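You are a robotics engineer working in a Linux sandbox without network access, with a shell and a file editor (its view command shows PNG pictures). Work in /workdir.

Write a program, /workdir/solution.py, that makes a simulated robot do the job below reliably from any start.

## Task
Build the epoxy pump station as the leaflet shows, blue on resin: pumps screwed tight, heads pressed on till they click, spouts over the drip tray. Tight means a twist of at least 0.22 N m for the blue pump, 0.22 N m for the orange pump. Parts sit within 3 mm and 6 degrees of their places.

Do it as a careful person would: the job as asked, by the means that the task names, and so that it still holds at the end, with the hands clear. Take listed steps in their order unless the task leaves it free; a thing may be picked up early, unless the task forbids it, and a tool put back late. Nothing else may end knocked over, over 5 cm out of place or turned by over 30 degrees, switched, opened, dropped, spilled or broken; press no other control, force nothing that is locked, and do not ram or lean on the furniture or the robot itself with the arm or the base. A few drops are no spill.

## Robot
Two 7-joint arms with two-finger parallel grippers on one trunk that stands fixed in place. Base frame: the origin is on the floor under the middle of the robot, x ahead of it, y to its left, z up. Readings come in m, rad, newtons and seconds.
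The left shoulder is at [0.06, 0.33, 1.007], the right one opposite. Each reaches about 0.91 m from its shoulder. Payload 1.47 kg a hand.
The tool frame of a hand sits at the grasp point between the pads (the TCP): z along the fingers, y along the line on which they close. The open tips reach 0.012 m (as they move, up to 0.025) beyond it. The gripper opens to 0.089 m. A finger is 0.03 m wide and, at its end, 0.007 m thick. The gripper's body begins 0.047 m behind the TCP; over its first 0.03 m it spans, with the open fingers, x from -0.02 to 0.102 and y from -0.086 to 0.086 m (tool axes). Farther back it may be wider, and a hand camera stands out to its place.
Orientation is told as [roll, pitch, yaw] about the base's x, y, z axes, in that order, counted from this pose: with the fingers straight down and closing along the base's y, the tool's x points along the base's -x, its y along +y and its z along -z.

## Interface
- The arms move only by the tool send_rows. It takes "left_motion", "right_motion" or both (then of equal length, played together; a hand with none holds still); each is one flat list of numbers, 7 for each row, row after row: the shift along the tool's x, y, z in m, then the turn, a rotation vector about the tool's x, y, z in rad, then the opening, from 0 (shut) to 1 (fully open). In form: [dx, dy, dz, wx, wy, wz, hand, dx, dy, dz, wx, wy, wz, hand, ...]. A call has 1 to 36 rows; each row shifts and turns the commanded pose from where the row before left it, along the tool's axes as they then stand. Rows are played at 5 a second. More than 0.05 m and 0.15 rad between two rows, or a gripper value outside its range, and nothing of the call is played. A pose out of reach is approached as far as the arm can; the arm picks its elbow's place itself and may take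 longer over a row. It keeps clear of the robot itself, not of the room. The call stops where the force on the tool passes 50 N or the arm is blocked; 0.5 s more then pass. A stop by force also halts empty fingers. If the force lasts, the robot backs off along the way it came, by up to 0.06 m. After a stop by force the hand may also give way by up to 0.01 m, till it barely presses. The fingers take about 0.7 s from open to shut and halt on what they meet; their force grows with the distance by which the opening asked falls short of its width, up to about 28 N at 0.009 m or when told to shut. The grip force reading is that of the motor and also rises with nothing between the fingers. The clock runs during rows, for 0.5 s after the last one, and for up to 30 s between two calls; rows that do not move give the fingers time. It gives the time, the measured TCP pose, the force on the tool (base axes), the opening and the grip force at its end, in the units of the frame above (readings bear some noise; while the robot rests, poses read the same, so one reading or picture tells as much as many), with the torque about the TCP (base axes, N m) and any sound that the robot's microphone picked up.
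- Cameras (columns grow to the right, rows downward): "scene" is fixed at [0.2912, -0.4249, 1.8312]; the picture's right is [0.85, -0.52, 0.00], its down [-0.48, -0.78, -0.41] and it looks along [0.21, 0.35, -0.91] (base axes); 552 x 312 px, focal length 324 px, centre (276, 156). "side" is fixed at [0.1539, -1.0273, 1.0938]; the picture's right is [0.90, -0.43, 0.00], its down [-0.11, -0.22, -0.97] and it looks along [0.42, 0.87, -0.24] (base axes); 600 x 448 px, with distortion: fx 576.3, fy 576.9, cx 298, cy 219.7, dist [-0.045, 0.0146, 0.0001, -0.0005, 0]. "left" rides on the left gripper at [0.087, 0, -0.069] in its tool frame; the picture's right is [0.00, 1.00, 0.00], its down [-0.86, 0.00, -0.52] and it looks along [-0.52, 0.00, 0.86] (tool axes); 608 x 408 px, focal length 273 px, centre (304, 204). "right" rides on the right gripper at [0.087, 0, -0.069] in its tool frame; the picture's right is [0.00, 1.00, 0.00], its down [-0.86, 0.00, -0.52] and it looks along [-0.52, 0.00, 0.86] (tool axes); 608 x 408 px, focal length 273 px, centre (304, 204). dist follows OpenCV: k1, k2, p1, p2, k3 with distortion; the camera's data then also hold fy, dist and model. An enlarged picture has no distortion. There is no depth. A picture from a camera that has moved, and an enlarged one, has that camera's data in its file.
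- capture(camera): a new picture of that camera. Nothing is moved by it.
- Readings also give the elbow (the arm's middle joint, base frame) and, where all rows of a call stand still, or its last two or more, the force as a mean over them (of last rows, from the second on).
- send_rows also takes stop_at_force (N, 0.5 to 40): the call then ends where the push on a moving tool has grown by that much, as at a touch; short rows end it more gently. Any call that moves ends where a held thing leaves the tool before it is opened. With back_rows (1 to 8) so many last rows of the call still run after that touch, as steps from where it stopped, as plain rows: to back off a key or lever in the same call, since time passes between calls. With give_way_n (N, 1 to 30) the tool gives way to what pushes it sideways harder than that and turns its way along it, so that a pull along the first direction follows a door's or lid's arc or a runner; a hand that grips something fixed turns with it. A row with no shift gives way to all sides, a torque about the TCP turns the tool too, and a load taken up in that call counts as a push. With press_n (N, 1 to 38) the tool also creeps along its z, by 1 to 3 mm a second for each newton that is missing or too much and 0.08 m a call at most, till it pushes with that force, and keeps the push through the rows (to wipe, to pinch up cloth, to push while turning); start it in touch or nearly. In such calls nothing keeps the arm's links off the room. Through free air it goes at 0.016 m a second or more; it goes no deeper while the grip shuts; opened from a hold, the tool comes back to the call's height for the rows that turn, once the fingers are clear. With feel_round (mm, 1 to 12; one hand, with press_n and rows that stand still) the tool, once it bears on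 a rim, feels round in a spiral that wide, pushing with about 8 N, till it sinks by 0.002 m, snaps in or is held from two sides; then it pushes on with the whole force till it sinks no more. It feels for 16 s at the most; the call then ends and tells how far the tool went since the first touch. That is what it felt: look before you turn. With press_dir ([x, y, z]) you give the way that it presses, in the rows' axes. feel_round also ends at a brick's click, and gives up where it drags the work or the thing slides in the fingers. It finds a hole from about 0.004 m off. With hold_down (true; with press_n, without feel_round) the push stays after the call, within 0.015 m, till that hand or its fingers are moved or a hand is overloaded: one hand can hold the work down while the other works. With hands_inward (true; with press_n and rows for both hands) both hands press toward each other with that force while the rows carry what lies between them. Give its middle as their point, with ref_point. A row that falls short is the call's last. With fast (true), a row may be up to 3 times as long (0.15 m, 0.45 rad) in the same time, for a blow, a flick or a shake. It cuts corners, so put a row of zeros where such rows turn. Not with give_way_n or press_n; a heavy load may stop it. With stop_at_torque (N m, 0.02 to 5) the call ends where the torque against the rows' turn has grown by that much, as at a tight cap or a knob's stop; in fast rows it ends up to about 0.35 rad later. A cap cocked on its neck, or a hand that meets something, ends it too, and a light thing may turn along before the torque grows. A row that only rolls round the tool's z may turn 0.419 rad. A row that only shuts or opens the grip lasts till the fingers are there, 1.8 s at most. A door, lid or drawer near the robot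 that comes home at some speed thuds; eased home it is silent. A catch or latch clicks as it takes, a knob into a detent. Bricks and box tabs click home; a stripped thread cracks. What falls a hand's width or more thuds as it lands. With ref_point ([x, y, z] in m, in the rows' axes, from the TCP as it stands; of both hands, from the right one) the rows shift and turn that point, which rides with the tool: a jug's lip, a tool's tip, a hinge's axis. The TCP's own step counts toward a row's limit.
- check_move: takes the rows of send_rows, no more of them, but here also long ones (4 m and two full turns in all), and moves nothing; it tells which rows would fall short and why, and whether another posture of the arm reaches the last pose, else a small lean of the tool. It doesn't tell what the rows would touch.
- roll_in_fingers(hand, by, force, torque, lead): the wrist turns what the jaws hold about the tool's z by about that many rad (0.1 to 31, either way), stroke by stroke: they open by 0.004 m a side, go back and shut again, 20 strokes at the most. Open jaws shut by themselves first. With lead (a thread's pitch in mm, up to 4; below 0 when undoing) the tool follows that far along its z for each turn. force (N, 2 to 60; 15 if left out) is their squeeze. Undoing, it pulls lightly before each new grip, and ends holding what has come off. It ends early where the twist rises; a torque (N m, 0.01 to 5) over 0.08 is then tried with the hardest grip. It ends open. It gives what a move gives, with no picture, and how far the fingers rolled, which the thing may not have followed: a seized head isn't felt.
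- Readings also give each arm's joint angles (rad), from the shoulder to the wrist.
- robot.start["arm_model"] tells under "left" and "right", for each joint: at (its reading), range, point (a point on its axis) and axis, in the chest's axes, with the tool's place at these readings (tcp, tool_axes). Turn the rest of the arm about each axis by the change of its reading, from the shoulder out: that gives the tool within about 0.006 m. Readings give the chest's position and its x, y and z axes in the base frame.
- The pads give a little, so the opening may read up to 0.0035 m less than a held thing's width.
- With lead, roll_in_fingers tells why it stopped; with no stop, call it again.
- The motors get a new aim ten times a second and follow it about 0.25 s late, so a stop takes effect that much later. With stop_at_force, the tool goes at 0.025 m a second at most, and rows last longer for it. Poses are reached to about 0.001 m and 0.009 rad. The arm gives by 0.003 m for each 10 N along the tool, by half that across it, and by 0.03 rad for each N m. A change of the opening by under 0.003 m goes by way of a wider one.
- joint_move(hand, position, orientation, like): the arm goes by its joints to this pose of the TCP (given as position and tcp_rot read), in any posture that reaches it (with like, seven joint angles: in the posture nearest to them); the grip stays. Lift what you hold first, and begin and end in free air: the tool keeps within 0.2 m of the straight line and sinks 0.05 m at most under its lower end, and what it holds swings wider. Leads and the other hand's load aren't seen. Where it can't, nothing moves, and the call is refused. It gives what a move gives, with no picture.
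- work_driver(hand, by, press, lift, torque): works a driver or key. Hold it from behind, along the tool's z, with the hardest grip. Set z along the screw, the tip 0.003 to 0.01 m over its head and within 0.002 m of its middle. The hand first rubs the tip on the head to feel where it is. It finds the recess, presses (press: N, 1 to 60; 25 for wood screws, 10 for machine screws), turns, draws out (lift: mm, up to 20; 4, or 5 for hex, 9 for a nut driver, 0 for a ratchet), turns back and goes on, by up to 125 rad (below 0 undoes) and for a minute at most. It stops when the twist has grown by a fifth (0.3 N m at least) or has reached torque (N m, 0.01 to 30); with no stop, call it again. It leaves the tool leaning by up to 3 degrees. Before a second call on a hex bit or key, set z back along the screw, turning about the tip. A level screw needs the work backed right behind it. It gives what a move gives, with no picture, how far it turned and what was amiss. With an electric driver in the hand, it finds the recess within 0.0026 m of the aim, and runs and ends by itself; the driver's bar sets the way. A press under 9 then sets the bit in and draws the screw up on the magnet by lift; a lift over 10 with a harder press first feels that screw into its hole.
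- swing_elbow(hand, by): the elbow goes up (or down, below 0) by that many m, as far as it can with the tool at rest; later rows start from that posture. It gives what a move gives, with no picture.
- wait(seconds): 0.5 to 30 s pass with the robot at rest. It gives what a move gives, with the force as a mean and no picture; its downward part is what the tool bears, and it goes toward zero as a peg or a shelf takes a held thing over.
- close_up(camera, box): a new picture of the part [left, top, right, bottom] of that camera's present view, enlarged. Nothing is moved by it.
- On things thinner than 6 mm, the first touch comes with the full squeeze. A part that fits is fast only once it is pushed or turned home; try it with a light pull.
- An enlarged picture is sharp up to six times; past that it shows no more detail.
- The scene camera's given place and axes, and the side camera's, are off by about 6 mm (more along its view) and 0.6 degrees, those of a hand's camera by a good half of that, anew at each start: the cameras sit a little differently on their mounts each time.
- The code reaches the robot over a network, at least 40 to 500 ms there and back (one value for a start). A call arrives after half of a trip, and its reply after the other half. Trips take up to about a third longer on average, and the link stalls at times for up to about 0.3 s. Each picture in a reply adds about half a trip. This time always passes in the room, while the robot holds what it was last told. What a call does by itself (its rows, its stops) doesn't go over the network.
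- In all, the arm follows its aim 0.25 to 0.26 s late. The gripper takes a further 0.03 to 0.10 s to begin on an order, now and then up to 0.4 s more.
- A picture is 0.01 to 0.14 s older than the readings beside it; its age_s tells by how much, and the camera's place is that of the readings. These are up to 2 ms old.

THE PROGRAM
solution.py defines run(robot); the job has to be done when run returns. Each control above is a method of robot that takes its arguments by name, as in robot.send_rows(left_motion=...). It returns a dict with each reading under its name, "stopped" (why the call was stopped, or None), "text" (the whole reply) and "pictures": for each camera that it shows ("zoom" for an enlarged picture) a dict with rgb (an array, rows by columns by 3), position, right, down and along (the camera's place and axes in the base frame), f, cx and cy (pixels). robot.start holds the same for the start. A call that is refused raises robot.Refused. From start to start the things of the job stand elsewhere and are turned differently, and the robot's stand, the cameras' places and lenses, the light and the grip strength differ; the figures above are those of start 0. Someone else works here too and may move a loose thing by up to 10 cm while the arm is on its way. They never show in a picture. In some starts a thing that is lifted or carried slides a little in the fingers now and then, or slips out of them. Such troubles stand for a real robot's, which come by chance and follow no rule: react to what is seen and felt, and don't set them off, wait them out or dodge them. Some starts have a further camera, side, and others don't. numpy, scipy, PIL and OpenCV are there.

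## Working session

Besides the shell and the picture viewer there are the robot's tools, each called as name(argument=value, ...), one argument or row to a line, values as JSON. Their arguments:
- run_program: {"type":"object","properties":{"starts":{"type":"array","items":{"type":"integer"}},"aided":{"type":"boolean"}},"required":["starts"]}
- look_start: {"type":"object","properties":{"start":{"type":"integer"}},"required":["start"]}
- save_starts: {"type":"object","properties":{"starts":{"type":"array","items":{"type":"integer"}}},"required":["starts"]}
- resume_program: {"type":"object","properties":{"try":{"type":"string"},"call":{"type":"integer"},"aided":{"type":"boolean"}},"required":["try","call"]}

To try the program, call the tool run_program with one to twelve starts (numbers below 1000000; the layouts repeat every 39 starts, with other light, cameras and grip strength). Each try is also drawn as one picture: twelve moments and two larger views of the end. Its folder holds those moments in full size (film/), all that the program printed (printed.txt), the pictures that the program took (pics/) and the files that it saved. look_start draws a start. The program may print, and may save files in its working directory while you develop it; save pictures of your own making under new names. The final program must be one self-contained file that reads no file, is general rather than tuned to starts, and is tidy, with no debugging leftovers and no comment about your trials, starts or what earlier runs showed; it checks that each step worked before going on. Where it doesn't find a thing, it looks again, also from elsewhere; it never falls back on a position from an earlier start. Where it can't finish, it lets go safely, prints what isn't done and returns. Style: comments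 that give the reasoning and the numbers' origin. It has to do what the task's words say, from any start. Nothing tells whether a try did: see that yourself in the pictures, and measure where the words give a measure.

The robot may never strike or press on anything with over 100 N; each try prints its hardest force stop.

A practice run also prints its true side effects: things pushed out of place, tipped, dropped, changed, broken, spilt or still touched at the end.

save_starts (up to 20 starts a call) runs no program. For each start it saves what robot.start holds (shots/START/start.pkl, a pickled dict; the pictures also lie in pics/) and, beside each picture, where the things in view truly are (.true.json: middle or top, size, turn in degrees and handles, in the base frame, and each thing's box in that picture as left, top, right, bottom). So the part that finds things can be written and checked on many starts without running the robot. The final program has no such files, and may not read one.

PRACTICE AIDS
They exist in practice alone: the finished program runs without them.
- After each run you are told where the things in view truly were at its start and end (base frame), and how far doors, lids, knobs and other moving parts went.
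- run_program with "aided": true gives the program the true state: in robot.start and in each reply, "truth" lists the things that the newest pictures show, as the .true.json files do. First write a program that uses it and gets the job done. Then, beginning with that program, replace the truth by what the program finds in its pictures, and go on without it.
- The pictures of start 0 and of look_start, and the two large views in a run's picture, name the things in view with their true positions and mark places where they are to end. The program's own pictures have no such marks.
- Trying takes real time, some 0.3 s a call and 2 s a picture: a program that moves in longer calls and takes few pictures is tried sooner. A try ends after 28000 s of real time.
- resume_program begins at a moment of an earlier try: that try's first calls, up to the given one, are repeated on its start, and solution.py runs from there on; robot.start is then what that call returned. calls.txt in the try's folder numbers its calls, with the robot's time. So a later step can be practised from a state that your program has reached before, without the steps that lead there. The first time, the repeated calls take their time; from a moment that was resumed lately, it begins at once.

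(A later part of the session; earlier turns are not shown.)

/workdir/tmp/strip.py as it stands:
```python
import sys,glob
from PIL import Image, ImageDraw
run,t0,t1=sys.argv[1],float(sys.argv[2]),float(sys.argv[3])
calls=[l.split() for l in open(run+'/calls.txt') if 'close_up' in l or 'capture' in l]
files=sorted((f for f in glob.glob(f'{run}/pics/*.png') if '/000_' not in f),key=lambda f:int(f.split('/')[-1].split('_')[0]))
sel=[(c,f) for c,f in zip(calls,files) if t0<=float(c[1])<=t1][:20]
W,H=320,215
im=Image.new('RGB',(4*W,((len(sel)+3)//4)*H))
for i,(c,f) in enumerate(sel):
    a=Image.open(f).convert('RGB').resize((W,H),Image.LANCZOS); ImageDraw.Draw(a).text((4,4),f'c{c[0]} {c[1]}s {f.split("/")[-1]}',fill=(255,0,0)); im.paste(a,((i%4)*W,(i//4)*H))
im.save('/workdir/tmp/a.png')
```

View /workdir/tmp/a.png

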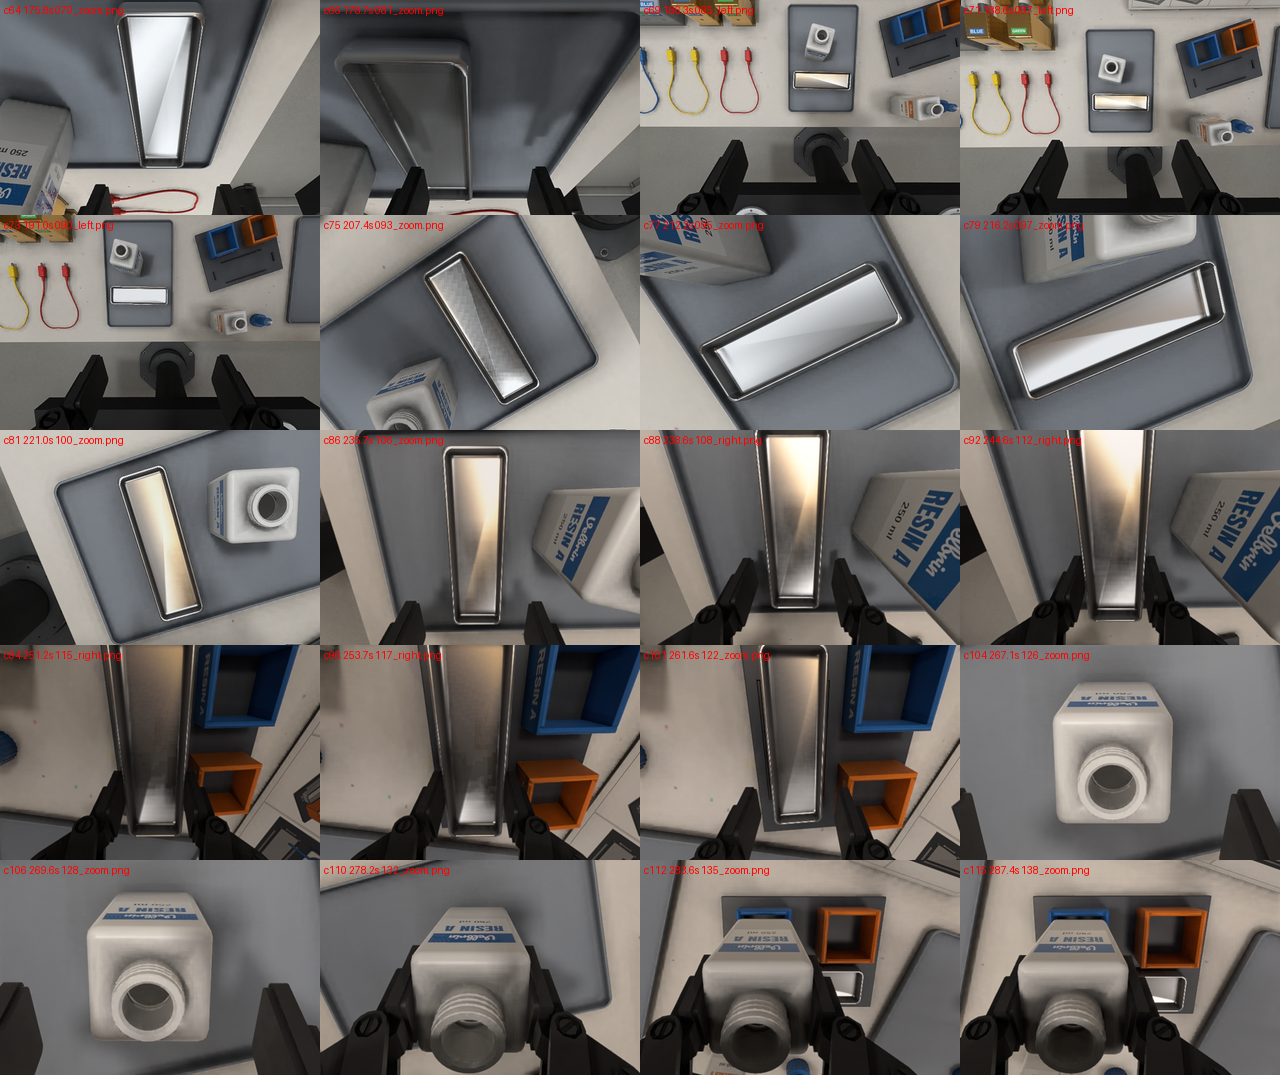

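run_program(
  starts=[2001,2005,2009,2013,2017,2021,2025,2029,2033,2037],
)

```text
start 2001: the program ran to its end; ended at 818 s after 395 calls; force stops 0; side effects: none; picture: runs/032_start2001/film.png
truly, at the start (base frame, m): pump stand middle [0.699, -0.004, 0.761], turned 70.0 degrees; steel drip tray middle [0.61, 0.292, 0.752], turned 60.0 degrees; resin dispenser bottle middle [0.524, 0.126, 0.801], turned -85.0 degrees; dip tube middle [0.665, -0.31, 0.807], turned -90.0 degrees; hardener dispenser bottle middle [0.721, 0.292, 0.805], turned -146.0 degrees; dip tube middle [0.735, -0.31, 0.807], turned -90.0 degrees; blue pump middle [0.494, -0.023, 0.771], turned -52.0 degrees; blue pump head middle [0.785, -0.219, 0.752], turned -41.0 degrees; orange pump middle [0.615, -0.414, 0.771], turned -176.0 degrees; orange pump head middle [0.492, -0.106, 0.752], turned 180.0 degrees; pump tray middle [0.635, -0.26, 0.76], turned -90.0 degrees; thumb nut middle [0.75, -0.445, 0.75], turned -90.0 degrees; bottle tray middle [0.618, 0.29, 0.746], turned -89.0 degrees; thumb nut middle [0.81, -0.445, 0.75], turned -90.0 degrees; support bridge middle [0.815, -0.51, 0.761], turned -90.0 degrees; thumb nut middle [0.87, -0.445, 0.75], turned -90.0 degrees
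truly, at the end (base frame, m): pump stand middle [0.699, -0.004, 0.761], turned 70.0 degrees; steel drip tray middle [0.737, -0.018, 0.757], turned 70.0 degrees; resin dispenser bottle middle [0.649, -0.039, 0.81], turned -21.0 degrees; dip tube middle [0.649, -0.039, 0.825], turned -68.0 degrees; hardener dispenser bottle middle [0.684, 0.055, 0.81], turned 159.0 degrees; dip tube middle [0.683, 0.055, 0.825], turned -63.0 degrees; blue pump middle [0.649, -0.039, 0.889], turned -113.0 degrees; blue pump head middle [0.673, -0.048, 0.92], turned 70.0 degrees; orange pump middle [0.684, 0.055, 0.889], turned 173.0 degrees; orange pump head middle [0.708, 0.046, 0.92], turned 70.0 degrees; red lead middle [0.536, 0.503, 0.743]; yellow lead middle [0.536, 0.651, 0.743]
Looking again: the blue head left the fingers.
The pump station is built.

start 2005: the program ran to its end; ended at 748 s after 380 calls; force stops 0; side effects: none; picture: runs/032_start2005/film.png
truly, at the start (base frame, m): pump stand middle [0.65, 0.026, 0.761], turned -98.0 degrees; steel drip tray middle [0.573, 0.217, 0.752], turned -175.0 degrees; resin dispenser bottle middle [0.66, 0.411, 0.801], turned -110.0 degrees; dip tube middle [0.623, -0.297, 0.807], turned -91.0 degrees; hardener dispenser bottle middle [0.471, 0.099, 0.801], turned -159.0 degrees; dip tube middle [0.693, -0.299, 0.807], turned -91.0 degrees; blue pump middle [0.482, -0.279, 0.775], turned 115.0 degrees; blue pump head middle [0.45, -0.19, 0.756], turned -123.0 degrees; orange pump middle [0.518, -0.11, 0.771], turned -2.0 degrees; orange pump head middle [0.48, -0.003, 0.752], turned -155.0 degrees; bottle tray middle [0.585, 0.26, 0.746], turned -90.0 degrees; pump tray middle [0.594, -0.247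, 0.76], turned -91.0 degrees; red lead middle [0.486, 0.503, 0.743]; red plug middle [0.59, 0.47, 0.747], turned -90.0 degrees
truly, at the end (base frame, m): pump stand middle [0.65, 0.026, 0.761], turned -98.0 degrees; steel drip tray middle [0.61, 0.032, 0.757], turned -98.0 degrees; resin dispenser bottle middle [0.691, 0.071, 0.81], turned 172.0 degrees; dip tube middle [0.692, 0.07, 0.825], turned -69.0 degrees; hardener dispenser bottle middle [0.678, -0.028, 0.81], turned 172.0 degrees; dip tube middle [0.678, -0.028, 0.825], turned -75.0 degrees; blue pump middle [0.691, 0.071, 0.889], turned -84.0 degrees; blue pump head middle [0.666, 0.074, 0.921], turned -98.0 degrees; orange pump middle [0.678, -0.028, 0.889], turned -64.0 degrees; orange pump head middle [0.653, -0.025, 0.921], turned -98.0 degrees; red lead middle [0.486, 0.503, 0.743]; yellow lead middle [0.486, 0.651, 0.743]
The pump station is built.

start 2009: the program ran to its end; ended at 1168 s after 570 calls; force stops 0; side effects: none; picture: runs/032_start2009/film.png
truly, at the start (base frame, m): pump stand middle [0.686, -0.072, 0.761], turned -93.0 degrees; steel drip tray middle [0.533, 0.154, 0.752], turned -90.0 degrees; resin dispenser bottle middle [0.666, 0.208, 0.805], turned -154.0 degrees; dip tube middle [0.665, -0.41, 0.807], turned -90.0 degrees; hardener dispenser bottle middle [0.716, 0.302, 0.801], turned -70.0 degrees; dip tube middle [0.735, -0.41, 0.807], turned -90.0 degrees; blue pump middle [0.468, -0.23, 0.771], turned -174.0 degrees; blue pump head middle [0.507, -0.089, 0.752], turned -67.0 degrees; orange pump middle [0.563, -0.212, 0.771], turned 174.0 degrees; orange pump head middle [0.768, -0.263, 0.752], turned -56.0 degrees; pump tray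 middle [0.635, -0.36, 0.76], turned -90.0 degrees; thumb nut middle [0.75, -0.545, 0.75], turned -90.0 degrees; bottle tray middle [0.618, 0.153, 0.746], turned -90.0 degrees; thumb nut middle [0.81, -0.545, 0.75], turned -90.0 degrees; pump station leaflet middle [0.929, -0.079, 0.873], turned -89.0 degrees
truly, at the end (base frame, m): pump stand middle [0.686, -0.072, 0.761], turned -93.0 degrees; steel drip tray middle [0.646, -0.07, 0.757], turned 87.0 degrees; resin dispenser bottle middle [0.724, -0.024, 0.81], turned 176.0 degrees; dip tube middle [0.724, -0.023, 0.825], turned -74.0 degrees; hardener dispenser bottle middle [0.718, -0.123, 0.81], turned 177.0 degrees; dip tube middle [0.718, -0.123, 0.825], turned -78.0 degrees; blue pump middle [0.724, -0.024, 0.889], turned -112.0 degrees; blue pump head middle [0.698, -0.022, 0.921], turned -93.0 degrees; orange pump middle [0.718, -0.123, 0.889], turned 108.0 degrees; orange pump head middle [0.693, -0.122, 0.921], turned -93.0 degrees; yellow lead middle [0.536, 0.551, 0.743]
Looking again: the tray left the fingers.
Looking again: the tray left the fingers.
Looking again: the stand is not where it was.
Looking again: the orange bottle is not where it was.
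Taking stock again: the orange bottle was not found near its last place.
The pump station is built.

start 2013: the program ran to its end; ended at 890 s after 407 calls; force stops 0; side effects: none; picture: runs/032_start2013/film.png
truly, at the start (base frame, m): pump stand middle [0.638, -0.09, 0.761], turned -73.0 degrees; steel drip tray middle [0.587, 0.124, 0.752], turned -178.0 degrees; resin dispenser bottle middle [0.449, 0.038, 0.801], turned -90.0 degrees; dip tube middle [0.651, -0.39, 0.807], turned -88.0 degrees; hardener dispenser bottle middle [0.609, 0.307, 0.801], turned -132.0 degrees; dip tube middle [0.721, -0.387, 0.807], turned -88.0 degrees; blue pump middle [0.439, -0.088, 0.771], turned -33.0 degrees; blue pump head middle [0.548, -0.341, 0.756], turned 128.0 degrees; orange pump middle [0.401, -0.234, 0.771], turned 38.0 degrees; orange pump head middle [0.557, -0.547, 0.752], turned -43.0 degrees; bottle tray middle [0.585, 0.16, 0.746], turned -90.0 degrees; red lead middle [0.486, 0.403, 0.743]; red plug middle [0.59, 0.37, 0.747], turned -90.0 degrees; red plug middle [0.59, 0.436, 0.747], turned -90.0 degrees; pump tray middle [0.619, -0.341, 0.76], turned -88.0 degrees
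truly, at the end (base frame, m): pump stand middle [0.638, -0.09, 0.761], turned -73.0 degrees; steel drip tray middle [0.599, -0.103, 0.757], turned 107.0 degrees; resin dispenser bottle middle [0.656, -0.032, 0.81], turned -73.0 degrees; dip tube middle [0.657, -0.032, 0.825], turned -59.0 degrees; hardener dispenser bottle middle [0.686, -0.128, 0.81], turned -163.0 degrees; dip tube middle [0.686, -0.128, 0.825], turned -80.0 degrees; blue pump middle [0.656, -0.032, 0.889], turned -45.0 degrees; blue pump head middle [0.632, -0.04, 0.92], turned -73.0 degrees; orange pump middle [0.686, -0.128, 0.889], turned 75.0 degrees; orange pump head middle [0.661, -0.135, 0.92], turned -73.0 degrees; yellow lead middle [0.486, 0.551, 0.743]; red lead middle [0.486, 0.403, 0.743]
The pump station is built.

start 2017: the program ran to its end; ended at 1036 s after 403 calls; force stops 0; side effects: none; picture: runs/032_start2017/film.png
truly, at the start (base frame, m): pump stand middle [0.528, -0.06, 0.761], turned 94.0 degrees; steel drip tray middle [0.417, 0.173, 0.752], turned -84.0 degrees; resin dispenser bottle middle [0.488, 0.245, 0.805], turned 100.0 degrees; dip tube middle [0.526, -0.35, 0.807], turned -87.0 degrees; hardener dispenser bottle middle [0.567, 0.139, 0.805], turned 165.0 degrees; dip tube middle [0.596, -0.346, 0.807], turned -87.0 degrees; blue pump middle [0.368, -0.124, 0.771], turned 85.0 degrees; blue pump head middle [0.355, -0.205, 0.752], turned 65.0 degrees; orange pump middle [0.502, -0.521, 0.771], turned 2.0 degrees; orange pump head middle [0.445, -0.318, 0.756], turned -101.0 degrees; pump tray middle [0.494, -0.301, 0.76], turned -87.0 degrees; bottle tray middle [0.502, 0.182, 0.746], turned -84.0 degrees; thumb nut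 middle [0.6, -0.495, 0.75], turned -90.0 degrees; thumb nut middle [0.66, -0.495, 0.75], turned -90.0 degrees; pump station leaflet middle [0.782, -0.17, 0.873], turned -87.0 degrees; support bridge middle [0.665, -0.56, 0.761], turned -90.0 degrees
truly, at the end (base frame, m): pump stand middle [0.528, -0.06, 0.761], turned 94.0 degrees; steel drip tray middle [0.569, -0.057, 0.757], turned -86.0 degrees; resin dispenser bottle middle [0.497, -0.112, 0.81], turned 4.0 degrees; dip tube middle [0.489, -0.012, 0.825], turned -32.0 degrees; hardener dispenser bottle middle [0.49, -0.012, 0.81], turned -176.0 degrees; dip tube middle [0.497, -0.112, 0.825], turned -63.0 degrees; blue pump middle [0.497, -0.112, 0.889], turned -73.0 degrees; blue pump head middle [0.523, -0.11, 0.921], turned 94.0 degrees; orange pump middle [0.49, -0.012, 0.889], turned 61.0 degrees; orange pump head middle [0.515, -0.01, 0.92], turned 94.0 degrees; yellow lead middle [0.386, 0.601, 0.743]; red lead middle [0.386, 0.453, 0.743]; yellow plug middle [0.49, 0.568, 0.747], turned -90.0 degrees; yellow plug middle [0.489, 0.634, 0.747], turned -90.0 degrees; red plug middle [0.49, 0.486, 0.747], turned -90.0 degrees; red plug middle [0.49, 0.42, 0.747], turned -90.0 degrees
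Looking again: the blue pump is not where it was.
The pump station is built.

start 2021: the program ran to its end; ended at 755 s after 372 calls; force stops 0; side effects: none; picture: runs/032_start2021/film.png
truly, at the start (base frame, m): pump stand middle [0.587, 0.004, 0.761], turned 172.0 degrees; steel drip tray middle [0.451, 0.25, 0.752], turned -78.0 degrees; resin dispenser bottle middle [0.597, 0.23, 0.805], turned -8.0 degrees; dip tube middle [0.576, -0.285, 0.807], turned -87.0 degrees; hardener dispenser bottle middle [0.632, 0.319, 0.805], turned 25.0 degrees; dip tube middle [0.646, -0.281, 0.807], turned -87.0 degrees; blue pump middle [0.512, -0.412, 0.771], turned -77.0 degrees; blue pump head middle [0.574, -0.223, 0.756], turned 96.0 degrees; orange pump middle [0.408, -0.029, 0.771], turned 33.0 degrees; orange pump head middle [0.444, -0.171, 0.756], turned 178.0 degrees; bottle tray middle [0.534, 0.268, 0.746], turned -78.0 degrees; red plug middle [0.54, 0.47, 0.747], turned -90.0 degrees; pump tray middle [0.544, -0.236, 0.76], turned -87.0 degrees; red lead middle [0.436, 0.503, 0.743]; red plug middle [0.54, 0.536, 0.747], turned -90.0 degrees
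truly, at the end (base frame, m): pump stand middle [0.587, 0.004, 0.761], turned 172.0 degrees; steel drip tray middle [0.594, 0.043, 0.757], turned -8.0 degrees; resin dispenser bottle middle [0.633, -0.037, 0.81], turned 82.0 degrees; dip tube middle [0.533, -0.024, 0.825], turned -49.0 degrees; hardener dispenser bottle middle [0.533, -0.024, 0.81], turned -8.0 degrees; dip tube middle [0.633, -0.037, 0.825], turned -68.0 degrees; blue pump middle [0.633, -0.037, 0.889], turned -57.0 degrees; blue pump head middle [0.636, -0.012, 0.92], turned 172.0 degrees; orange pump middle [0.533, -0.024, 0.889], turned 33.0 degrees; orange pump head middle [0.537, 0.002, 0.92], turned 172.0 degrees; red lead middle [0.436, 0.503, 0.743]; yellow lead middle [0.436, 0.651, 0.743]; red plug middle [0.54, 0.536, 0.747], turned -90.0 degrees; yellow plug middle [0.539, 0.618, 0.747], turned -90.0 degrees; red plug middle [0.54, 0.47, 0.747], turned -90.0 degrees; yellow plug middle [0.539, 0.684, 0.747], turned -90.0 degrees
The pump station is built.

start 2025: the program ran to its end; ended at 734 s after 366 calls; force stops 0; side effects: none; picture: runs/032_start2025/film.png
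truly, at the start (base frame, m): pump stand middle [0.57, -0.085, 0.761], turned 26.0 degrees; steel drip tray middle [0.556, 0.174, 0.752], turned 8.0 degrees; resin dispenser bottle middle [0.705, 0.103, 0.805], turned 26.0 degrees; dip tube middle [0.644, -0.391, 0.807], turned -93.0 degrees; hardener dispenser bottle middle [0.607, 0.315, 0.801], turned 72.0 degrees; dip tube middle [0.714, -0.395, 0.807], turned -93.0 degrees; blue pump middle [0.628, -0.286, 0.775], turned 97.0 degrees; blue pump head middle [0.522, -0.358, 0.756], turned -59.0 degrees; orange pump middle [0.74, -0.346, 0.775], turned 140.0 degrees; orange pump head middle [0.571, -0.502, 0.752], turned 47.0 degrees; pump tray middle [0.617, -0.34, 0.76], turned -93.0 degrees; bottle tray middle [0.607, 0.152, 0.746], turned -87.0 degrees; thumb nut middle [0.7, -0.545, 0.75], turned -90.0 degrees; red plug middle [0.59, 0.37, 0.747], turned -90.0 degrees; thumb nut middle [0.76, -0.545, 0.75], turned -90.0 degrees; red lead middle [0.486, 0.403, 0.743]
truly, at the end (base frame, m): pump stand middle [0.57, -0.085, 0.761], turned 26.0 degrees; steel drip tray middle [0.589, -0.121, 0.757], turned 26.0 degrees; resin dispenser bottle middle [0.51, -0.076, 0.81], turned 26.0 degrees; dip tube middle [0.511, -0.076, 0.825], turned -68.0 degrees; hardener dispenser bottle middle [0.6, -0.032, 0.81], turned 115.0 degrees; dip tube middle [0.6, -0.031, 0.825], turned -69.0 degrees; blue pump middle [0.51, -0.076, 0.889], turned 39.0 degrees; blue pump head middle [0.522, -0.099, 0.921], turned 26.0 degrees; orange pump middle [0.6, -0.032, 0.889], turned 124.0 degrees; orange pump head middle [0.611, -0.055, 0.92], turned 26.0 degrees; yellow lead middle [0.486, 0.551, 0.743]; red lead middle [0.486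, 0.403, 0.743]
The pump station is built.

start 2029: the program ran to its end; ended at 768 s after 375 calls; force stops 0; side effects: none; picture: runs/032_start2029/film.png
truly, at the start (base frame, m): pump stand middle [0.679, -0.176, 0.761], turned -81.0 degrees; steel drip tray middle [0.51, -0.069, 0.748], turned -96.0 degrees; resin dispenser bottle middle [0.639, 0.126, 0.805], turned 136.0 degrees; dip tube middle [0.672, -0.46, 0.807], turned -92.0 degrees; hardener dispenser bottle middle [0.728, 0.132, 0.805], turned 167.0 degrees; dip tube middle [0.742, -0.462, 0.807], turned -92.0 degrees; blue pump middle [0.47, -0.269, 0.771], turned 6.0 degrees; blue pump head middle [0.587, -0.502, 0.752], turned -157.0 degrees; orange pump middle [0.53, -0.229, 0.771], turned -10.0 degrees; orange pump head middle [0.786, -0.41, 0.756], turned 83.0 degrees; pump tray middle [0.644, -0.41, 0.76], turned -92.0 degrees; bottle tray middle [0.637, 0.114, 0.746], turned -89.0 degrees; red lead middle [0.536, 0.353, 0.743]; red plug middle [0.64, 0.32, 0.747], turned -90.0 degrees; red plug middle [0.64, 0.386, 0.747], turned -90.0 degrees; thumb nut middle [0.75, -0.595, 0.75], turned -90.0 degrees
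truly, at the end (base frame, m): pump stand middle [0.679, -0.176, 0.761], turned -81.0 degrees; steel drip tray middle [0.64, -0.182, 0.757], turned -81.0 degrees; resin dispenser bottle middle [0.707, -0.121, 0.81], turned 99.0 degrees; dip tube middle [0.707, -0.122, 0.825], turned -55.0 degrees; hardener dispenser bottle middle [0.722, -0.22, 0.81], turned -171.0 degrees; dip tube middle [0.722, -0.22, 0.825], turned -70.0 degrees; blue pump middle [0.707, -0.121, 0.889], turned -24.0 degrees; blue pump head middle [0.681, -0.125, 0.921], turned -81.0 degrees; orange pump middle [0.722, -0.22, 0.889], turned -24.0 degrees; orange pump head middle [0.696, -0.224, 0.921], turned -81.0 degrees; yellow lead middle [0.536, 0.501, 0.743]
The pump station is built.

start 2033: the program ran to its end; ended at 812 s after 382 calls; force stops 0; side effects: none; picture: runs/032_start2033/film.png
truly, at the start (base frame, m): pump stand middle [0.71, -0.053, 0.761], turned 90.0 degrees; steel drip tray middle [0.568, 0.222, 0.752], turned -88.0 degrees; resin dispenser bottle middle [0.49, 0.004, 0.801], turned -144.0 degrees; dip tube middle [0.687, -0.374, 0.807], turned -86.0 degrees; hardener dispenser bottle middle [0.703, 0.352, 0.801], turned -170.0 degrees; dip tube middle [0.757, -0.369, 0.807], turned -86.0 degrees; blue pump middle [0.535, -0.321, 0.775], turned -91.0 degrees; blue pump head middle [0.55, -0.108, 0.752], turned 172.0 degrees; orange pump middle [0.486, -0.093, 0.771], turned -22.0 degrees; orange pump head middle [0.465, -0.19, 0.752], turned -11.0 degrees; bottle tray middle [0.653, 0.224, 0.746], turned -88.0 degrees; pump tray middle [0.653, -0.327, 0.76], turned -86.0 degrees; red lead middle [0.536, 0.453, 0.743]
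truly, at the end (base frame, m): pump stand middle [0.71, -0.053, 0.761], turned 90.0 degrees; steel drip tray middle [0.75, -0.052, 0.757], turned -90.0 degrees; resin dispenser bottle middle [0.676, -0.103, 0.81], turned -180.0 degrees; dip tube middle [0.676, -0.102, 0.825], turned -70.0 degrees; hardener dispenser bottle middle [0.675, -0.003, 0.81], turned 90.0 degrees; dip tube middle [0.675, -0.003, 0.825], turned -57.0 degrees; blue pump middle [0.676, -0.103, 0.889], turned 178.0 degrees; blue pump head middle [0.701, -0.103, 0.92], turned 90.0 degrees; orange pump middle [0.675, -0.003, 0.889], turned -32.0 degrees; orange pump head middle [0.701, -0.003, 0.92], turned 91.0 degrees; yellow lead middle [0.536, 0.601, 0.743]; red lead middle [0.536, 0.453, 0.743]
The pump station is built.

start 2037: the program ran to its end; ended at 827 s after 377 calls; force stops 0; side effects: none; picture: runs/032_start2037/film.png
truly, at the start (base frame, m): pump stand middle [0.557, -0.104, 0.761], turned -95.0 degrees; steel drip tray middle [0.557, 0.154, 0.752], turned 0.0 degrees; resin dispenser bottle middle [0.418, -0.111, 0.801], turned 75.0 degrees; dip tube middle [0.583, -0.389, 0.807], turned -89.0 degrees; hardener dispenser bottle middle [0.548, 0.251, 0.805], turned -112.0 degrees; dip tube middle [0.653, -0.388, 0.807], turned -89.0 degrees; blue pump middle [0.691, -0.152, 0.771], turned 0.0 degrees; blue pump head middle [0.362, -0.206, 0.752], turned -12.0 degrees; orange pump middle [0.512, -0.407, 0.775], turned -169.0 degrees; orange pump head middle [0.53, -0.573, 0.752], turned 86.0 degrees; pump tray middle [0.552, -0.34, 0.76], turned -89.0 degrees; bottle tray middle [0.556, 0.209, 0.746], turned -80.0 degrees
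truly, at the end (base frame, m): pump stand middle [0.557, -0.104, 0.761], turned -95.0 degrees; steel drip tray middle [0.517, -0.101, 0.757], turned 86.0 degrees; resin dispenser bottle middle [0.597, -0.057, 0.81], turned 85.0 degrees; dip tube middle [0.588, -0.157, 0.825], turned -66.0 degrees; hardener dispenser bottle middle [0.588, -0.157, 0.81], turned -95.0 degrees; dip tube middle [0.597, -0.057, 0.825], turned -66.0 degrees; blue pump middle [0.597, -0.057, 0.889], turned -28.0 degrees; blue pump head middle [0.571, -0.055, 0.921], turned -95.0 degrees; orange pump middle [0.588, -0.157, 0.889], turned 114.0 degrees; orange pump head middle [0.563, -0.154, 0.92], turned -95.0 degrees; yellow lead middle [0.436, 0.551, 0.743]; red lead middle [0.436, 0.403, 0.743]; yellow plug middle [0.54, 0.584, 0.747], turned -90.0 degrees; yellow plug middle [0.54, 0.518, 0.747], turned -90.0 degrees; red plug middle [0.54, 0.436, 0.747], turned -90.0 degrees
The pump station is built.
```

```bash
cd /workdir && python tmp/strip.py runs/032_start2009 165 300 && cp tmp/a.png tmp/b1.png && python tmp/strip.py runs/032_start2009 300 420 && cp tmp/a.png tmp/b2.png
```

```text
(no output)
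```

View /workdir/runs/032_start2009/film.png

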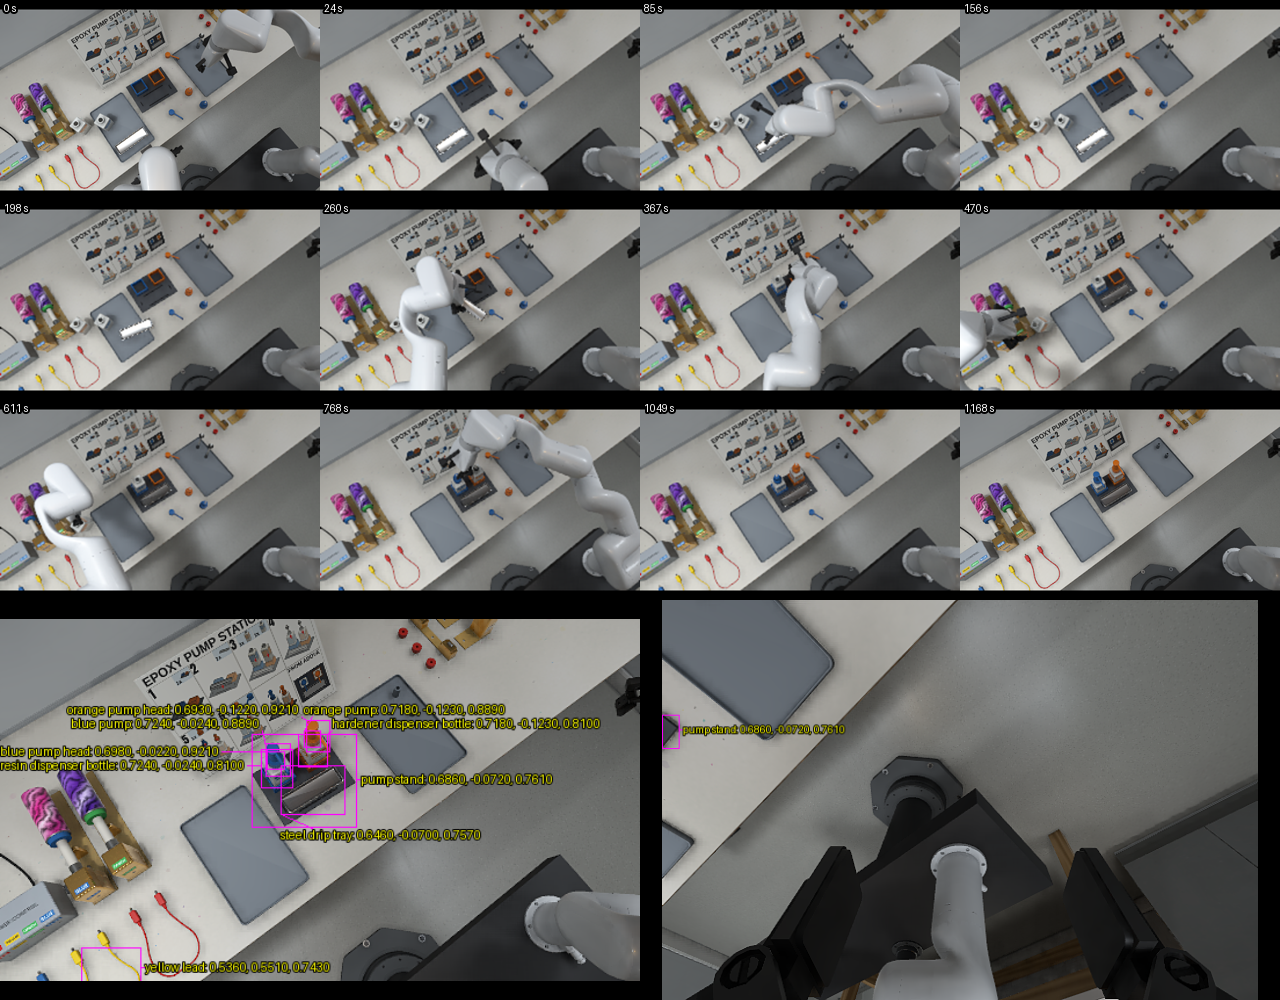

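View /workdir/tmp/b1.png

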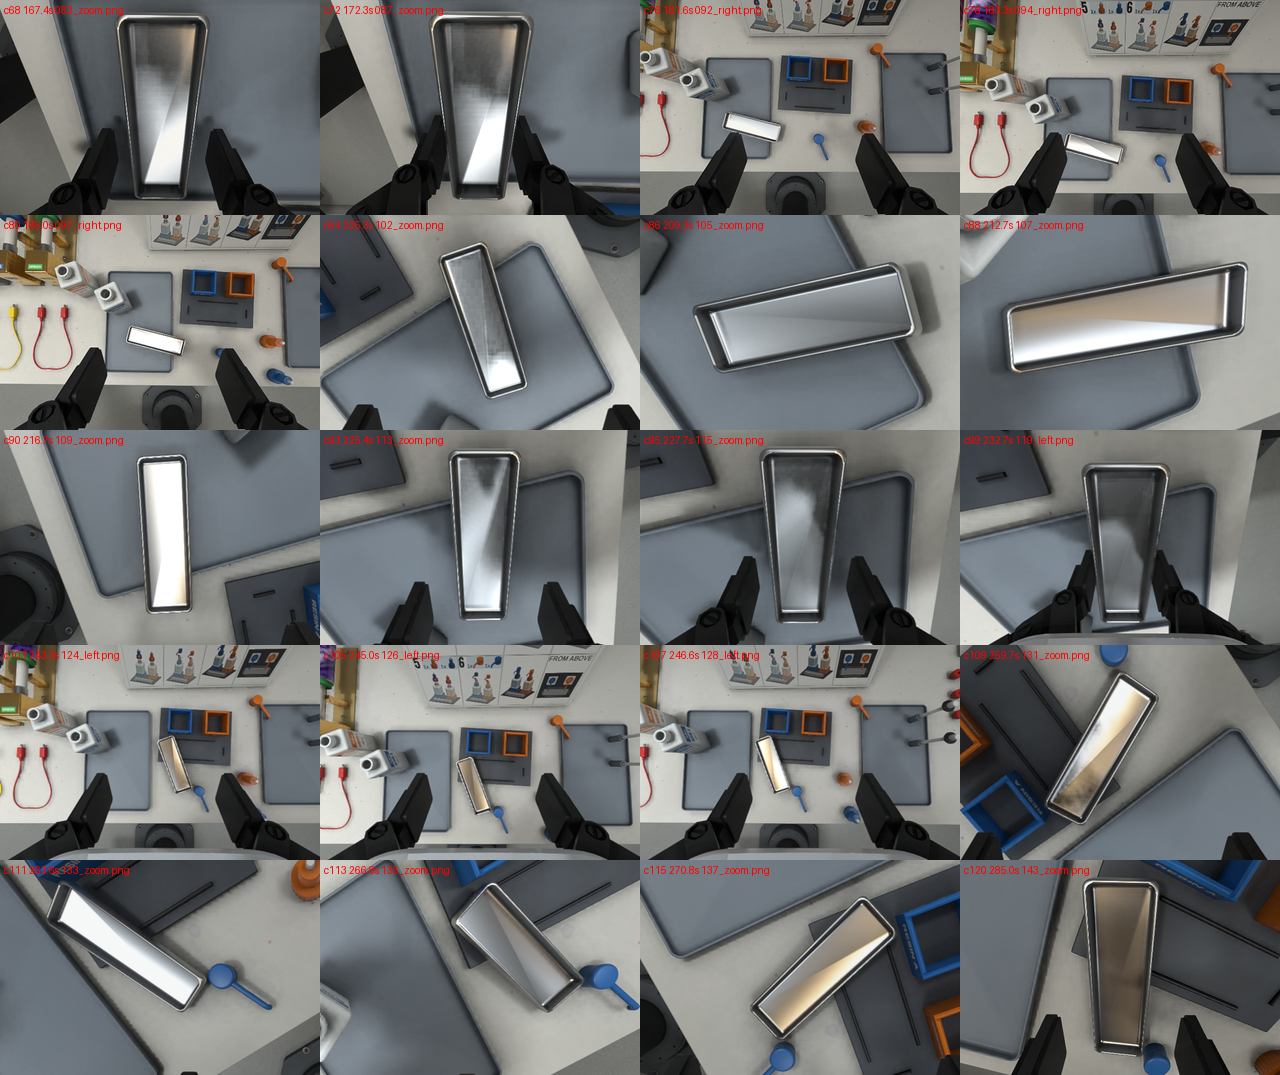

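View /workdir/tmp/b2.png

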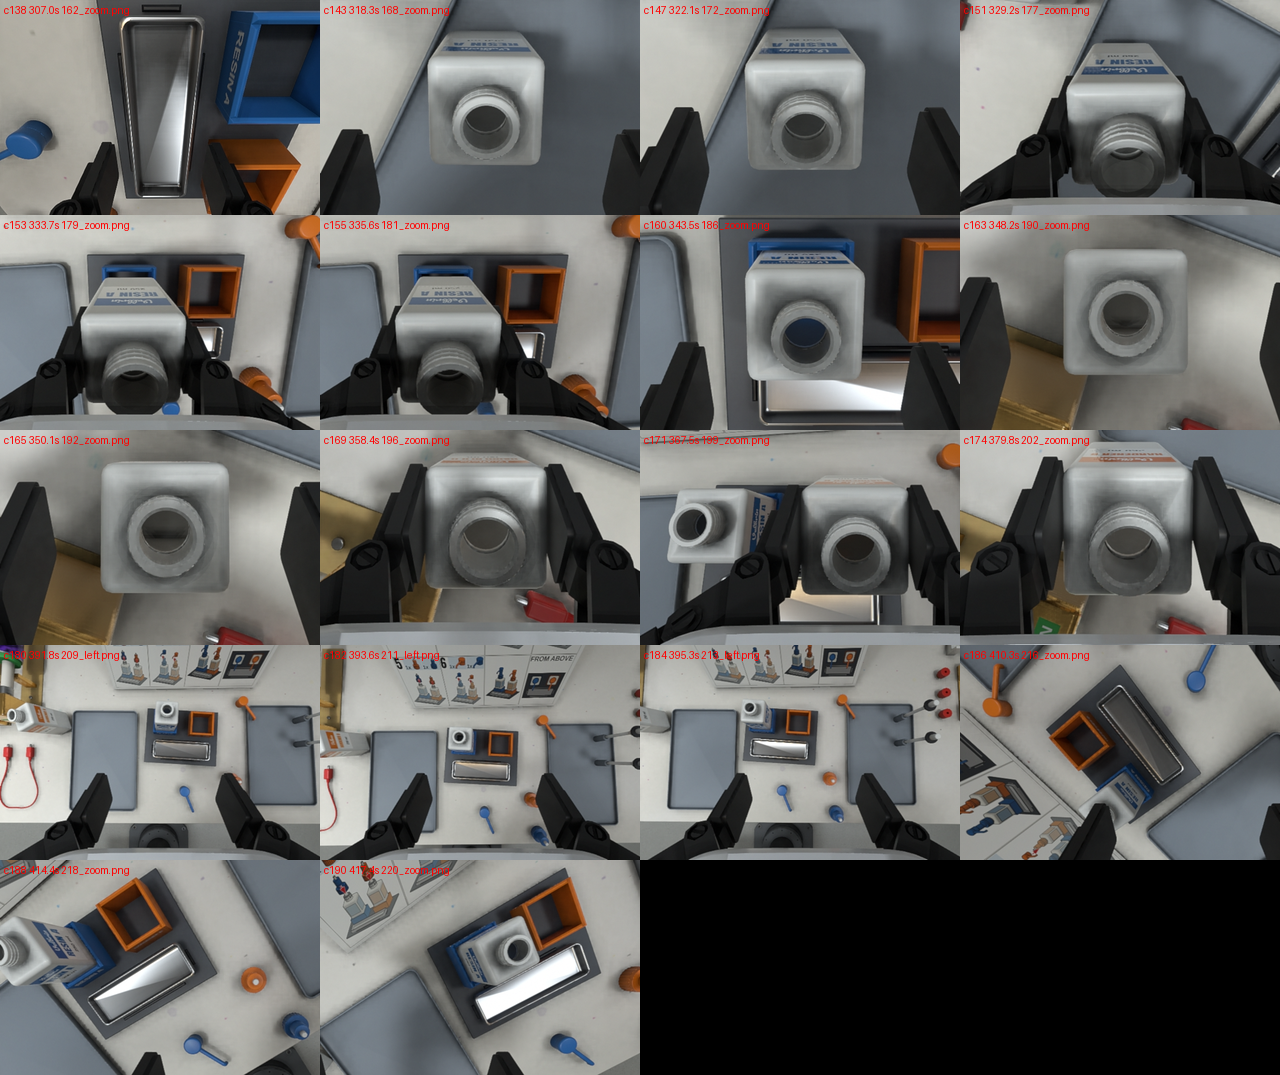

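```bash
cd /workdir && python tmp/strip.py runs/032_start2009 420 500 && cp tmp/a.png tmp/b1.png; awk '$2>355 && $2<392' runs/032_start2009/calls.txt | tr '\n' ';'; sed -n '/    def let_go/,/^# ---/p' solution.py; sed -n '/^HANDLING/,/^$/p' solution.py; sed -n '/^class Grip/,/^HANDLING/p' solution.py
```

```text
167 356.2 s send_rows;168 358.4 s send_rows;169 358.4 s close_up;170 367.4 s send_rows;171 367.5 s close_up;172 372.4 s send_rows;173 379.7 s send_rows;174 379.8 s close_up;175 384.6 s send_rows;176 385.6 s send_rows;177 387.6 s send_rows;178 388.7 s send_rows;179 391.7 s send_rows;180 391.8 s capture;    def let_go(self, arm, part):
        """Open the fingers, draw them back along themselves, and rise clear of the part."""
        arm.held = None
        arm.set_fingers(self.carry.grip.release)
        back = arm.pose @ frame(-UP * 0.02)
        tips = apply(back, hand_shape(self.carry.grip.release)[0].corners)[:, 2].min()
        above = shifted(back, UP * max(part.placed[:, 2].max() + 0.025 - tips, 0.005))
        arm.play(arm.line(arm.pose, back, 0.01) + arm.line(back, above, 0.015), still=1)

    def arrival(self, arm, goal):
        """The best pose in which to put the held part on the goal.  It is never held quite as planned."""
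        part, grasp = arm.held, np.linalg.inv(arm.hold)
        costs, = self.puttings(arm, part, self.carry.grip, goal, grasp[None], self.terrain(part), leeway=0.005)
        if not np.isfinite(costs.min()):
            raise Trouble(f"the {part} can't be brought there as it is held")
        return arrivals(part, goal)[0][np.argmin(costs)]

    def set_down(self, arm, pose, margin=0.005):
        part = arm.held
        self.travel(arm, shifted(pose @ np.linalg.inv(arm.hold), UP * (HANDLING[part.kind].lift + margin)))
        self.check_hold(arm)
        arm.feel_down(shifted(pose @ np.linalg.inv(arm.hold), -UP * 0.003), 3, 0.012)
        self.let_go(arm, part)

    def fetch(self, part, goal):
        """Get the part into a hand that can bring it to the goal.  A fallen part is first stood up on the bench."""
        for _ in range(8):
            stand_up = part.fallen and part.kind != "tube"
            plan = self.plan(part, self.free_spots(part, part.fallen - 1, 8) if stand_up else [goal])
            if self.reach(plan):
                arm = plan.arm
                plan.start = plan.part.pose
                self.shut(arm, plan.part)
                arm.move(shifted(arm.pose, UP * HANDLING[plan.part.kind].lift), 0.01)
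                self.check_hold(arm)
                if plan.goal is goal:
                    return arm
                self.set_down(arm, self.arrival(arm, plan.goal))
                plan.part.pose = plan.goal
        raise Trouble(f"the {part} did not get into a suitable grasp")


# ---------------------------------------------------------------------------
HANDLING = {
    "tray": Handling(
        symmetry=2, entry=0.004, rests=[], tilts=[(tilt, 0, 0) for tilt in both_ways(0.1, 0.2)],
        grips=[Grip(0.050, 0.064, 0.057, (0.005, 0.009, 0.011), (0,), offsets=(0, -0.025, 0.025))]),
    "bottle": Handling(
        symmetry=4, entry=0.034, rests=[(SIDEWAYS, 0)],
        grips=[Grip(0.052, 0.072, 0.062, (0.062, 0.072, 0.085), (0.018,)),
               Grip(0.052, 0.072, 0.066, (0.055, 0.07, 0.03, 0.005), (0.014, 0), ASLANT + both_ways(2.1))]),
    # A tube stands in a socket, or lies on its flange and its tip.  From there it goes straight into the bottle.
    "tube": Handling(
        symmetry=24, entry=0.110, rests=[(1.489, 0)], lift=0.05,
        grips=[Grip(0.012, 0.030, 0.022, (0.1145,), (0.008,)),
               Grip(0.012, 0.030, 0.030, (0.116,), (0.008, 0.003), both_ways(1.49)),
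               Grip(0.026, 0.042, 0.042, (0.091,), (-0.001,), both_ways(0.7, 0.85), drop=0.018),
               Grip(0.008, 0.020, 0.020, (0.06, 0.04, 0.02, 0), (0.004, 0.0015), both_ways(0.9, 1.2, 1.49))]),
    # A pump lies on its collar, or on that and the edge of its neck.
    "pump": Handling(
        symmetry=24, entry=0.021, rests=[(SIDEWAYS, 0), (1.83, 0)], tilts=[(0, tilt, 0) for tilt in both_ways(0.25)],
        grips=[Grip(0.037, 0.052, 0.047, (0.004, 0.009, 0.013), (0.006,)),
               Grip(0.037, 0.052, 0.052, (0.003,), (0.006, 0.002), ASLANT + both_ways(2.2, 2.6)),
               Grip(0.0214, 0.036, 0.036, (0.024, 0.032), (0.006, 0.002), ASLANT)]),
    # Upside down, a head is laid on its side by the body; from there it is stood up by the spout.
    "head": Handling(
        symmetry=1, entry=0.011, rests=[(SIDEWAYS, SPOUT_DIP), (-SIDEWAYS, -SPOUT_DIP), (np.pi, 0)],
        tilts=[(0, tilt, 0) for tilt in both_ways(0.35, 0.5)],
        grips=[Grip(0.0278, 0.042, 0.038, (0.003, 0.009, 0.014), (0.006,),
                    headings=both_ways(*(SIDEWAYS + 0.25 * np.arange(-2, 3))),
                    awkward=both_ways(SIDEWAYS - 0.7, SIDEWAYS + 0.7)),  # a pad pushes the spout aside
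               Grip(0.0278, 0.042, 0.042, (0, -0.003), (0,), both_ways(2.2, 2.4),
                    both_ways(SPOUT_DIP, np.pi - SPOUT_DIP)),
               Grip(0.0066, 0.018, 0.016, (0.018,), (0.004, 0.0015), both_ways(SIDEWAYS, SIDEWAYS + SPOUT_DIP),
                    tuple(np.arange(24) * np.pi / 12), by_spout=True),
               Grip(0.0278, 0.042, 0.042, (0.018,), (0,), (np.pi,), both_ways(1.0, SIDEWAYS, 2.1))]),
}

class Grip:
    """A way to take a part: some axis of it lies between the pads, and the hand may lean about the closing line."""
    width: float  # between the pads
    opening: float  # on the way to it
    release: float  # on the way from it
    tips: tuple  # heights along the axis for the lowest corner of the fingers, the best first
    insets: tuple  # how far up the pads the axis should cross their middle, the best first
    leans: tuple = (0, 0.15, 0.3, 0.45, 0.6, 0.8, -0.2, -0.4, -0.6, -0.8)
    headings: tuple = (0,)
    awkward: tuple = ()  # further headings, for when no other will do
    offsets: tuple = (0,)  # from the axis, along the heading
    by_spout: bool = False  # the axis is the spout's, not the part's own
    drop: float = 0.0  # the fingers are in the way this far above the seat

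    @property
    def axis(self):
        return SPOUT if self.by_spout else np.eye(4)


@dataclass
class Handling:
    symmetry: int  # turns about its axis that leave it the same
    entry: float  # how far above its seat it begins to engage
    grips: list  # for the standing part, then for the fallen one
    rests: list  # ways to lie after a fall: a tilt about y, after a spin about its axis
    tilts: tuple = ()  # from which it drops upright by itself; they let the hand lean further
    lift: float = 0.02


SIDEWAYS = np.pi / 2
SPOUT_DIP = 0.165  # a head on its side rolls until the spout's end, 0.062 m out, has sunk by 0.01 m
ASLANT = both_ways(0.6, 0.8, 1.0, 1.2, SIDEWAYS, 1.8)
# The grips on standing parts are deep, so that a part that slides a little in them is not lost.  The last
# grips for a fallen part serve only to bring it out of a corner.
HANDLING = {
```

View /workdir/tmp/b1.png

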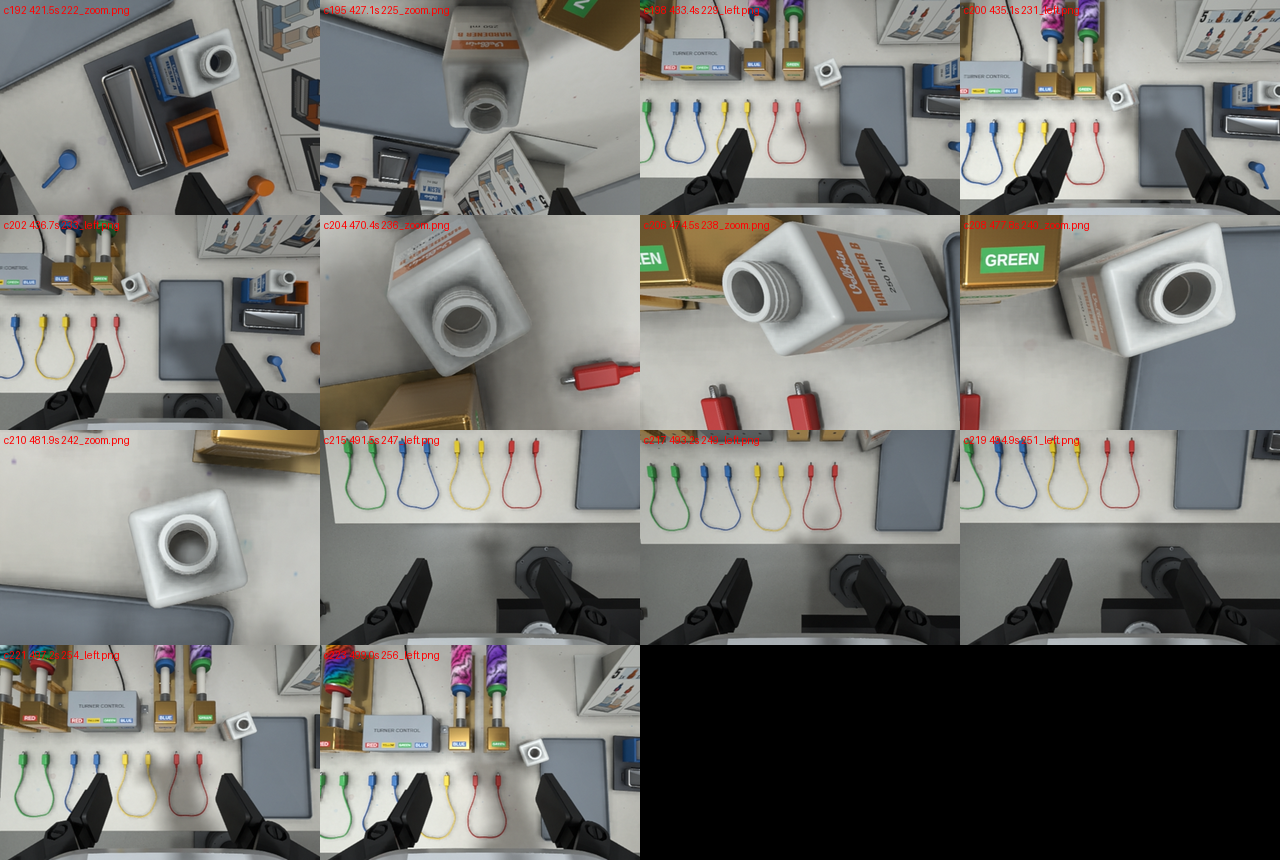

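```bash
cd /workdir && cat > tmp/chk32.py <<'E'
import numpy as np
D={
2001:((0.699,-0.004,70),(0.737,-0.018,70),(0.649,-0.039,-21),(0.684,0.055,159),(0.673,-0.048,70),(0.708,0.046,70)),
2005:((0.65,0.026,-98),(0.61,0.032,-98),(0.691,0.071,172),(0.678,-0.028,172),(0.666,0.074,-98),(0.653,-0.025,-98)),
2009:((0.686,-0.072,-93),(0.646,-0.07,87),(0.724,-0.024,176),(0.718,-0.123,177),(0.698,-0.022,-93),(0.693,-0.122,-93)),
2013:((0.638,-0.09,-73),(0.599,-0.103,107),(0.656,-0.032,-73),(0.686,-0.128,-163),(0.632,-0.04,-73),(0.661,-0.135,-73)),
2017:((0.528,-0.06,94),(0.569,-0.057,-86),(0.497,-0.112,4),(0.49,-0.012,-176),(0.523,-0.11,94),(0.515,-0.01,94)),
2021:((0.587,0.004,172),(0.594,0.043,-8),(0.633,-0.037,82),(0.533,-0.024,-8),(0.636,-0.012,172),(0.537,0.002,172)),
2025:((0.57,-0.085,26),(0.589,-0.121,26),(0.51,-0.076,26),(0.6,-0.032,115),(0.522,-0.099,26),(0.611,-0.055,26)),
2029:((0.679,-0.176,-81),(0.64,-0.182,-81),(0.707,-0.121,99),(0.722,-0.22,-171),(0.681,-0.125,-81),(0.696,-0.224,-81)),
2033:((0.71,-0.053,90),(0.75,-0.052,-90),(0.676,-0.103,-180),(0.675,-0.003,90),(0.701,-0.103,90),(0.701,-0.003,91)),
2037:((0.557,-0.104,-95),(0.517,-0.101,86),(0.597,-0.057,85),(0.588,-0.157,-95),(0.571,-0.055,-95),(0.563,-0.154,-95)),
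}
S=np.array([(0,-40),(-50,35),(50,35),(-50,9.5),(50,9.5)])
for k,(s,*ps) in D.items():
    a=np.radians(s[2]);R=np.array([[np.cos(a),np.sin(a)],[-np.sin(a),np.cos(a)]]);P=np.array(ps)
    e=np.linalg.norm(1000*(P[:,:2]-s[:2])@R.T-S,axis=1); sym=np.array([180,90,90,360,360])
    print(k,'max off %.1f mm, max turn %d deg'%(e.max(),np.abs((P[:,2]-s[2]+sym/2)%sym-sym/2).max()))
E
python tmp/chk32.py; cmp solution.py runs/032_start2037/solution.py && echo same; cp solution.py tmp/final_b.py; grep -n -i -E "open\(|pickle|truth|imwrite|trial|debug" solution.py
```

```text
2001 max off 0.9 mm, max turn 1 deg
2005 max off 0.7 mm, max turn 0 deg
2009 max off 0.8 mm, max turn 1 deg
2013 max off 1.5 mm, max turn 0 deg
2017 max off 1.1 mm, max turn 0 deg
2021 max off 1.6 mm, max turn 0 deg
2025 max off 1.5 mm, max turn 1 deg
2029 max off 1.3 mm, max turn 0 deg
2033 max off 1.0 mm, max turn 1 deg
2037 max off 1.1 mm, max turn 1 deg
same
```

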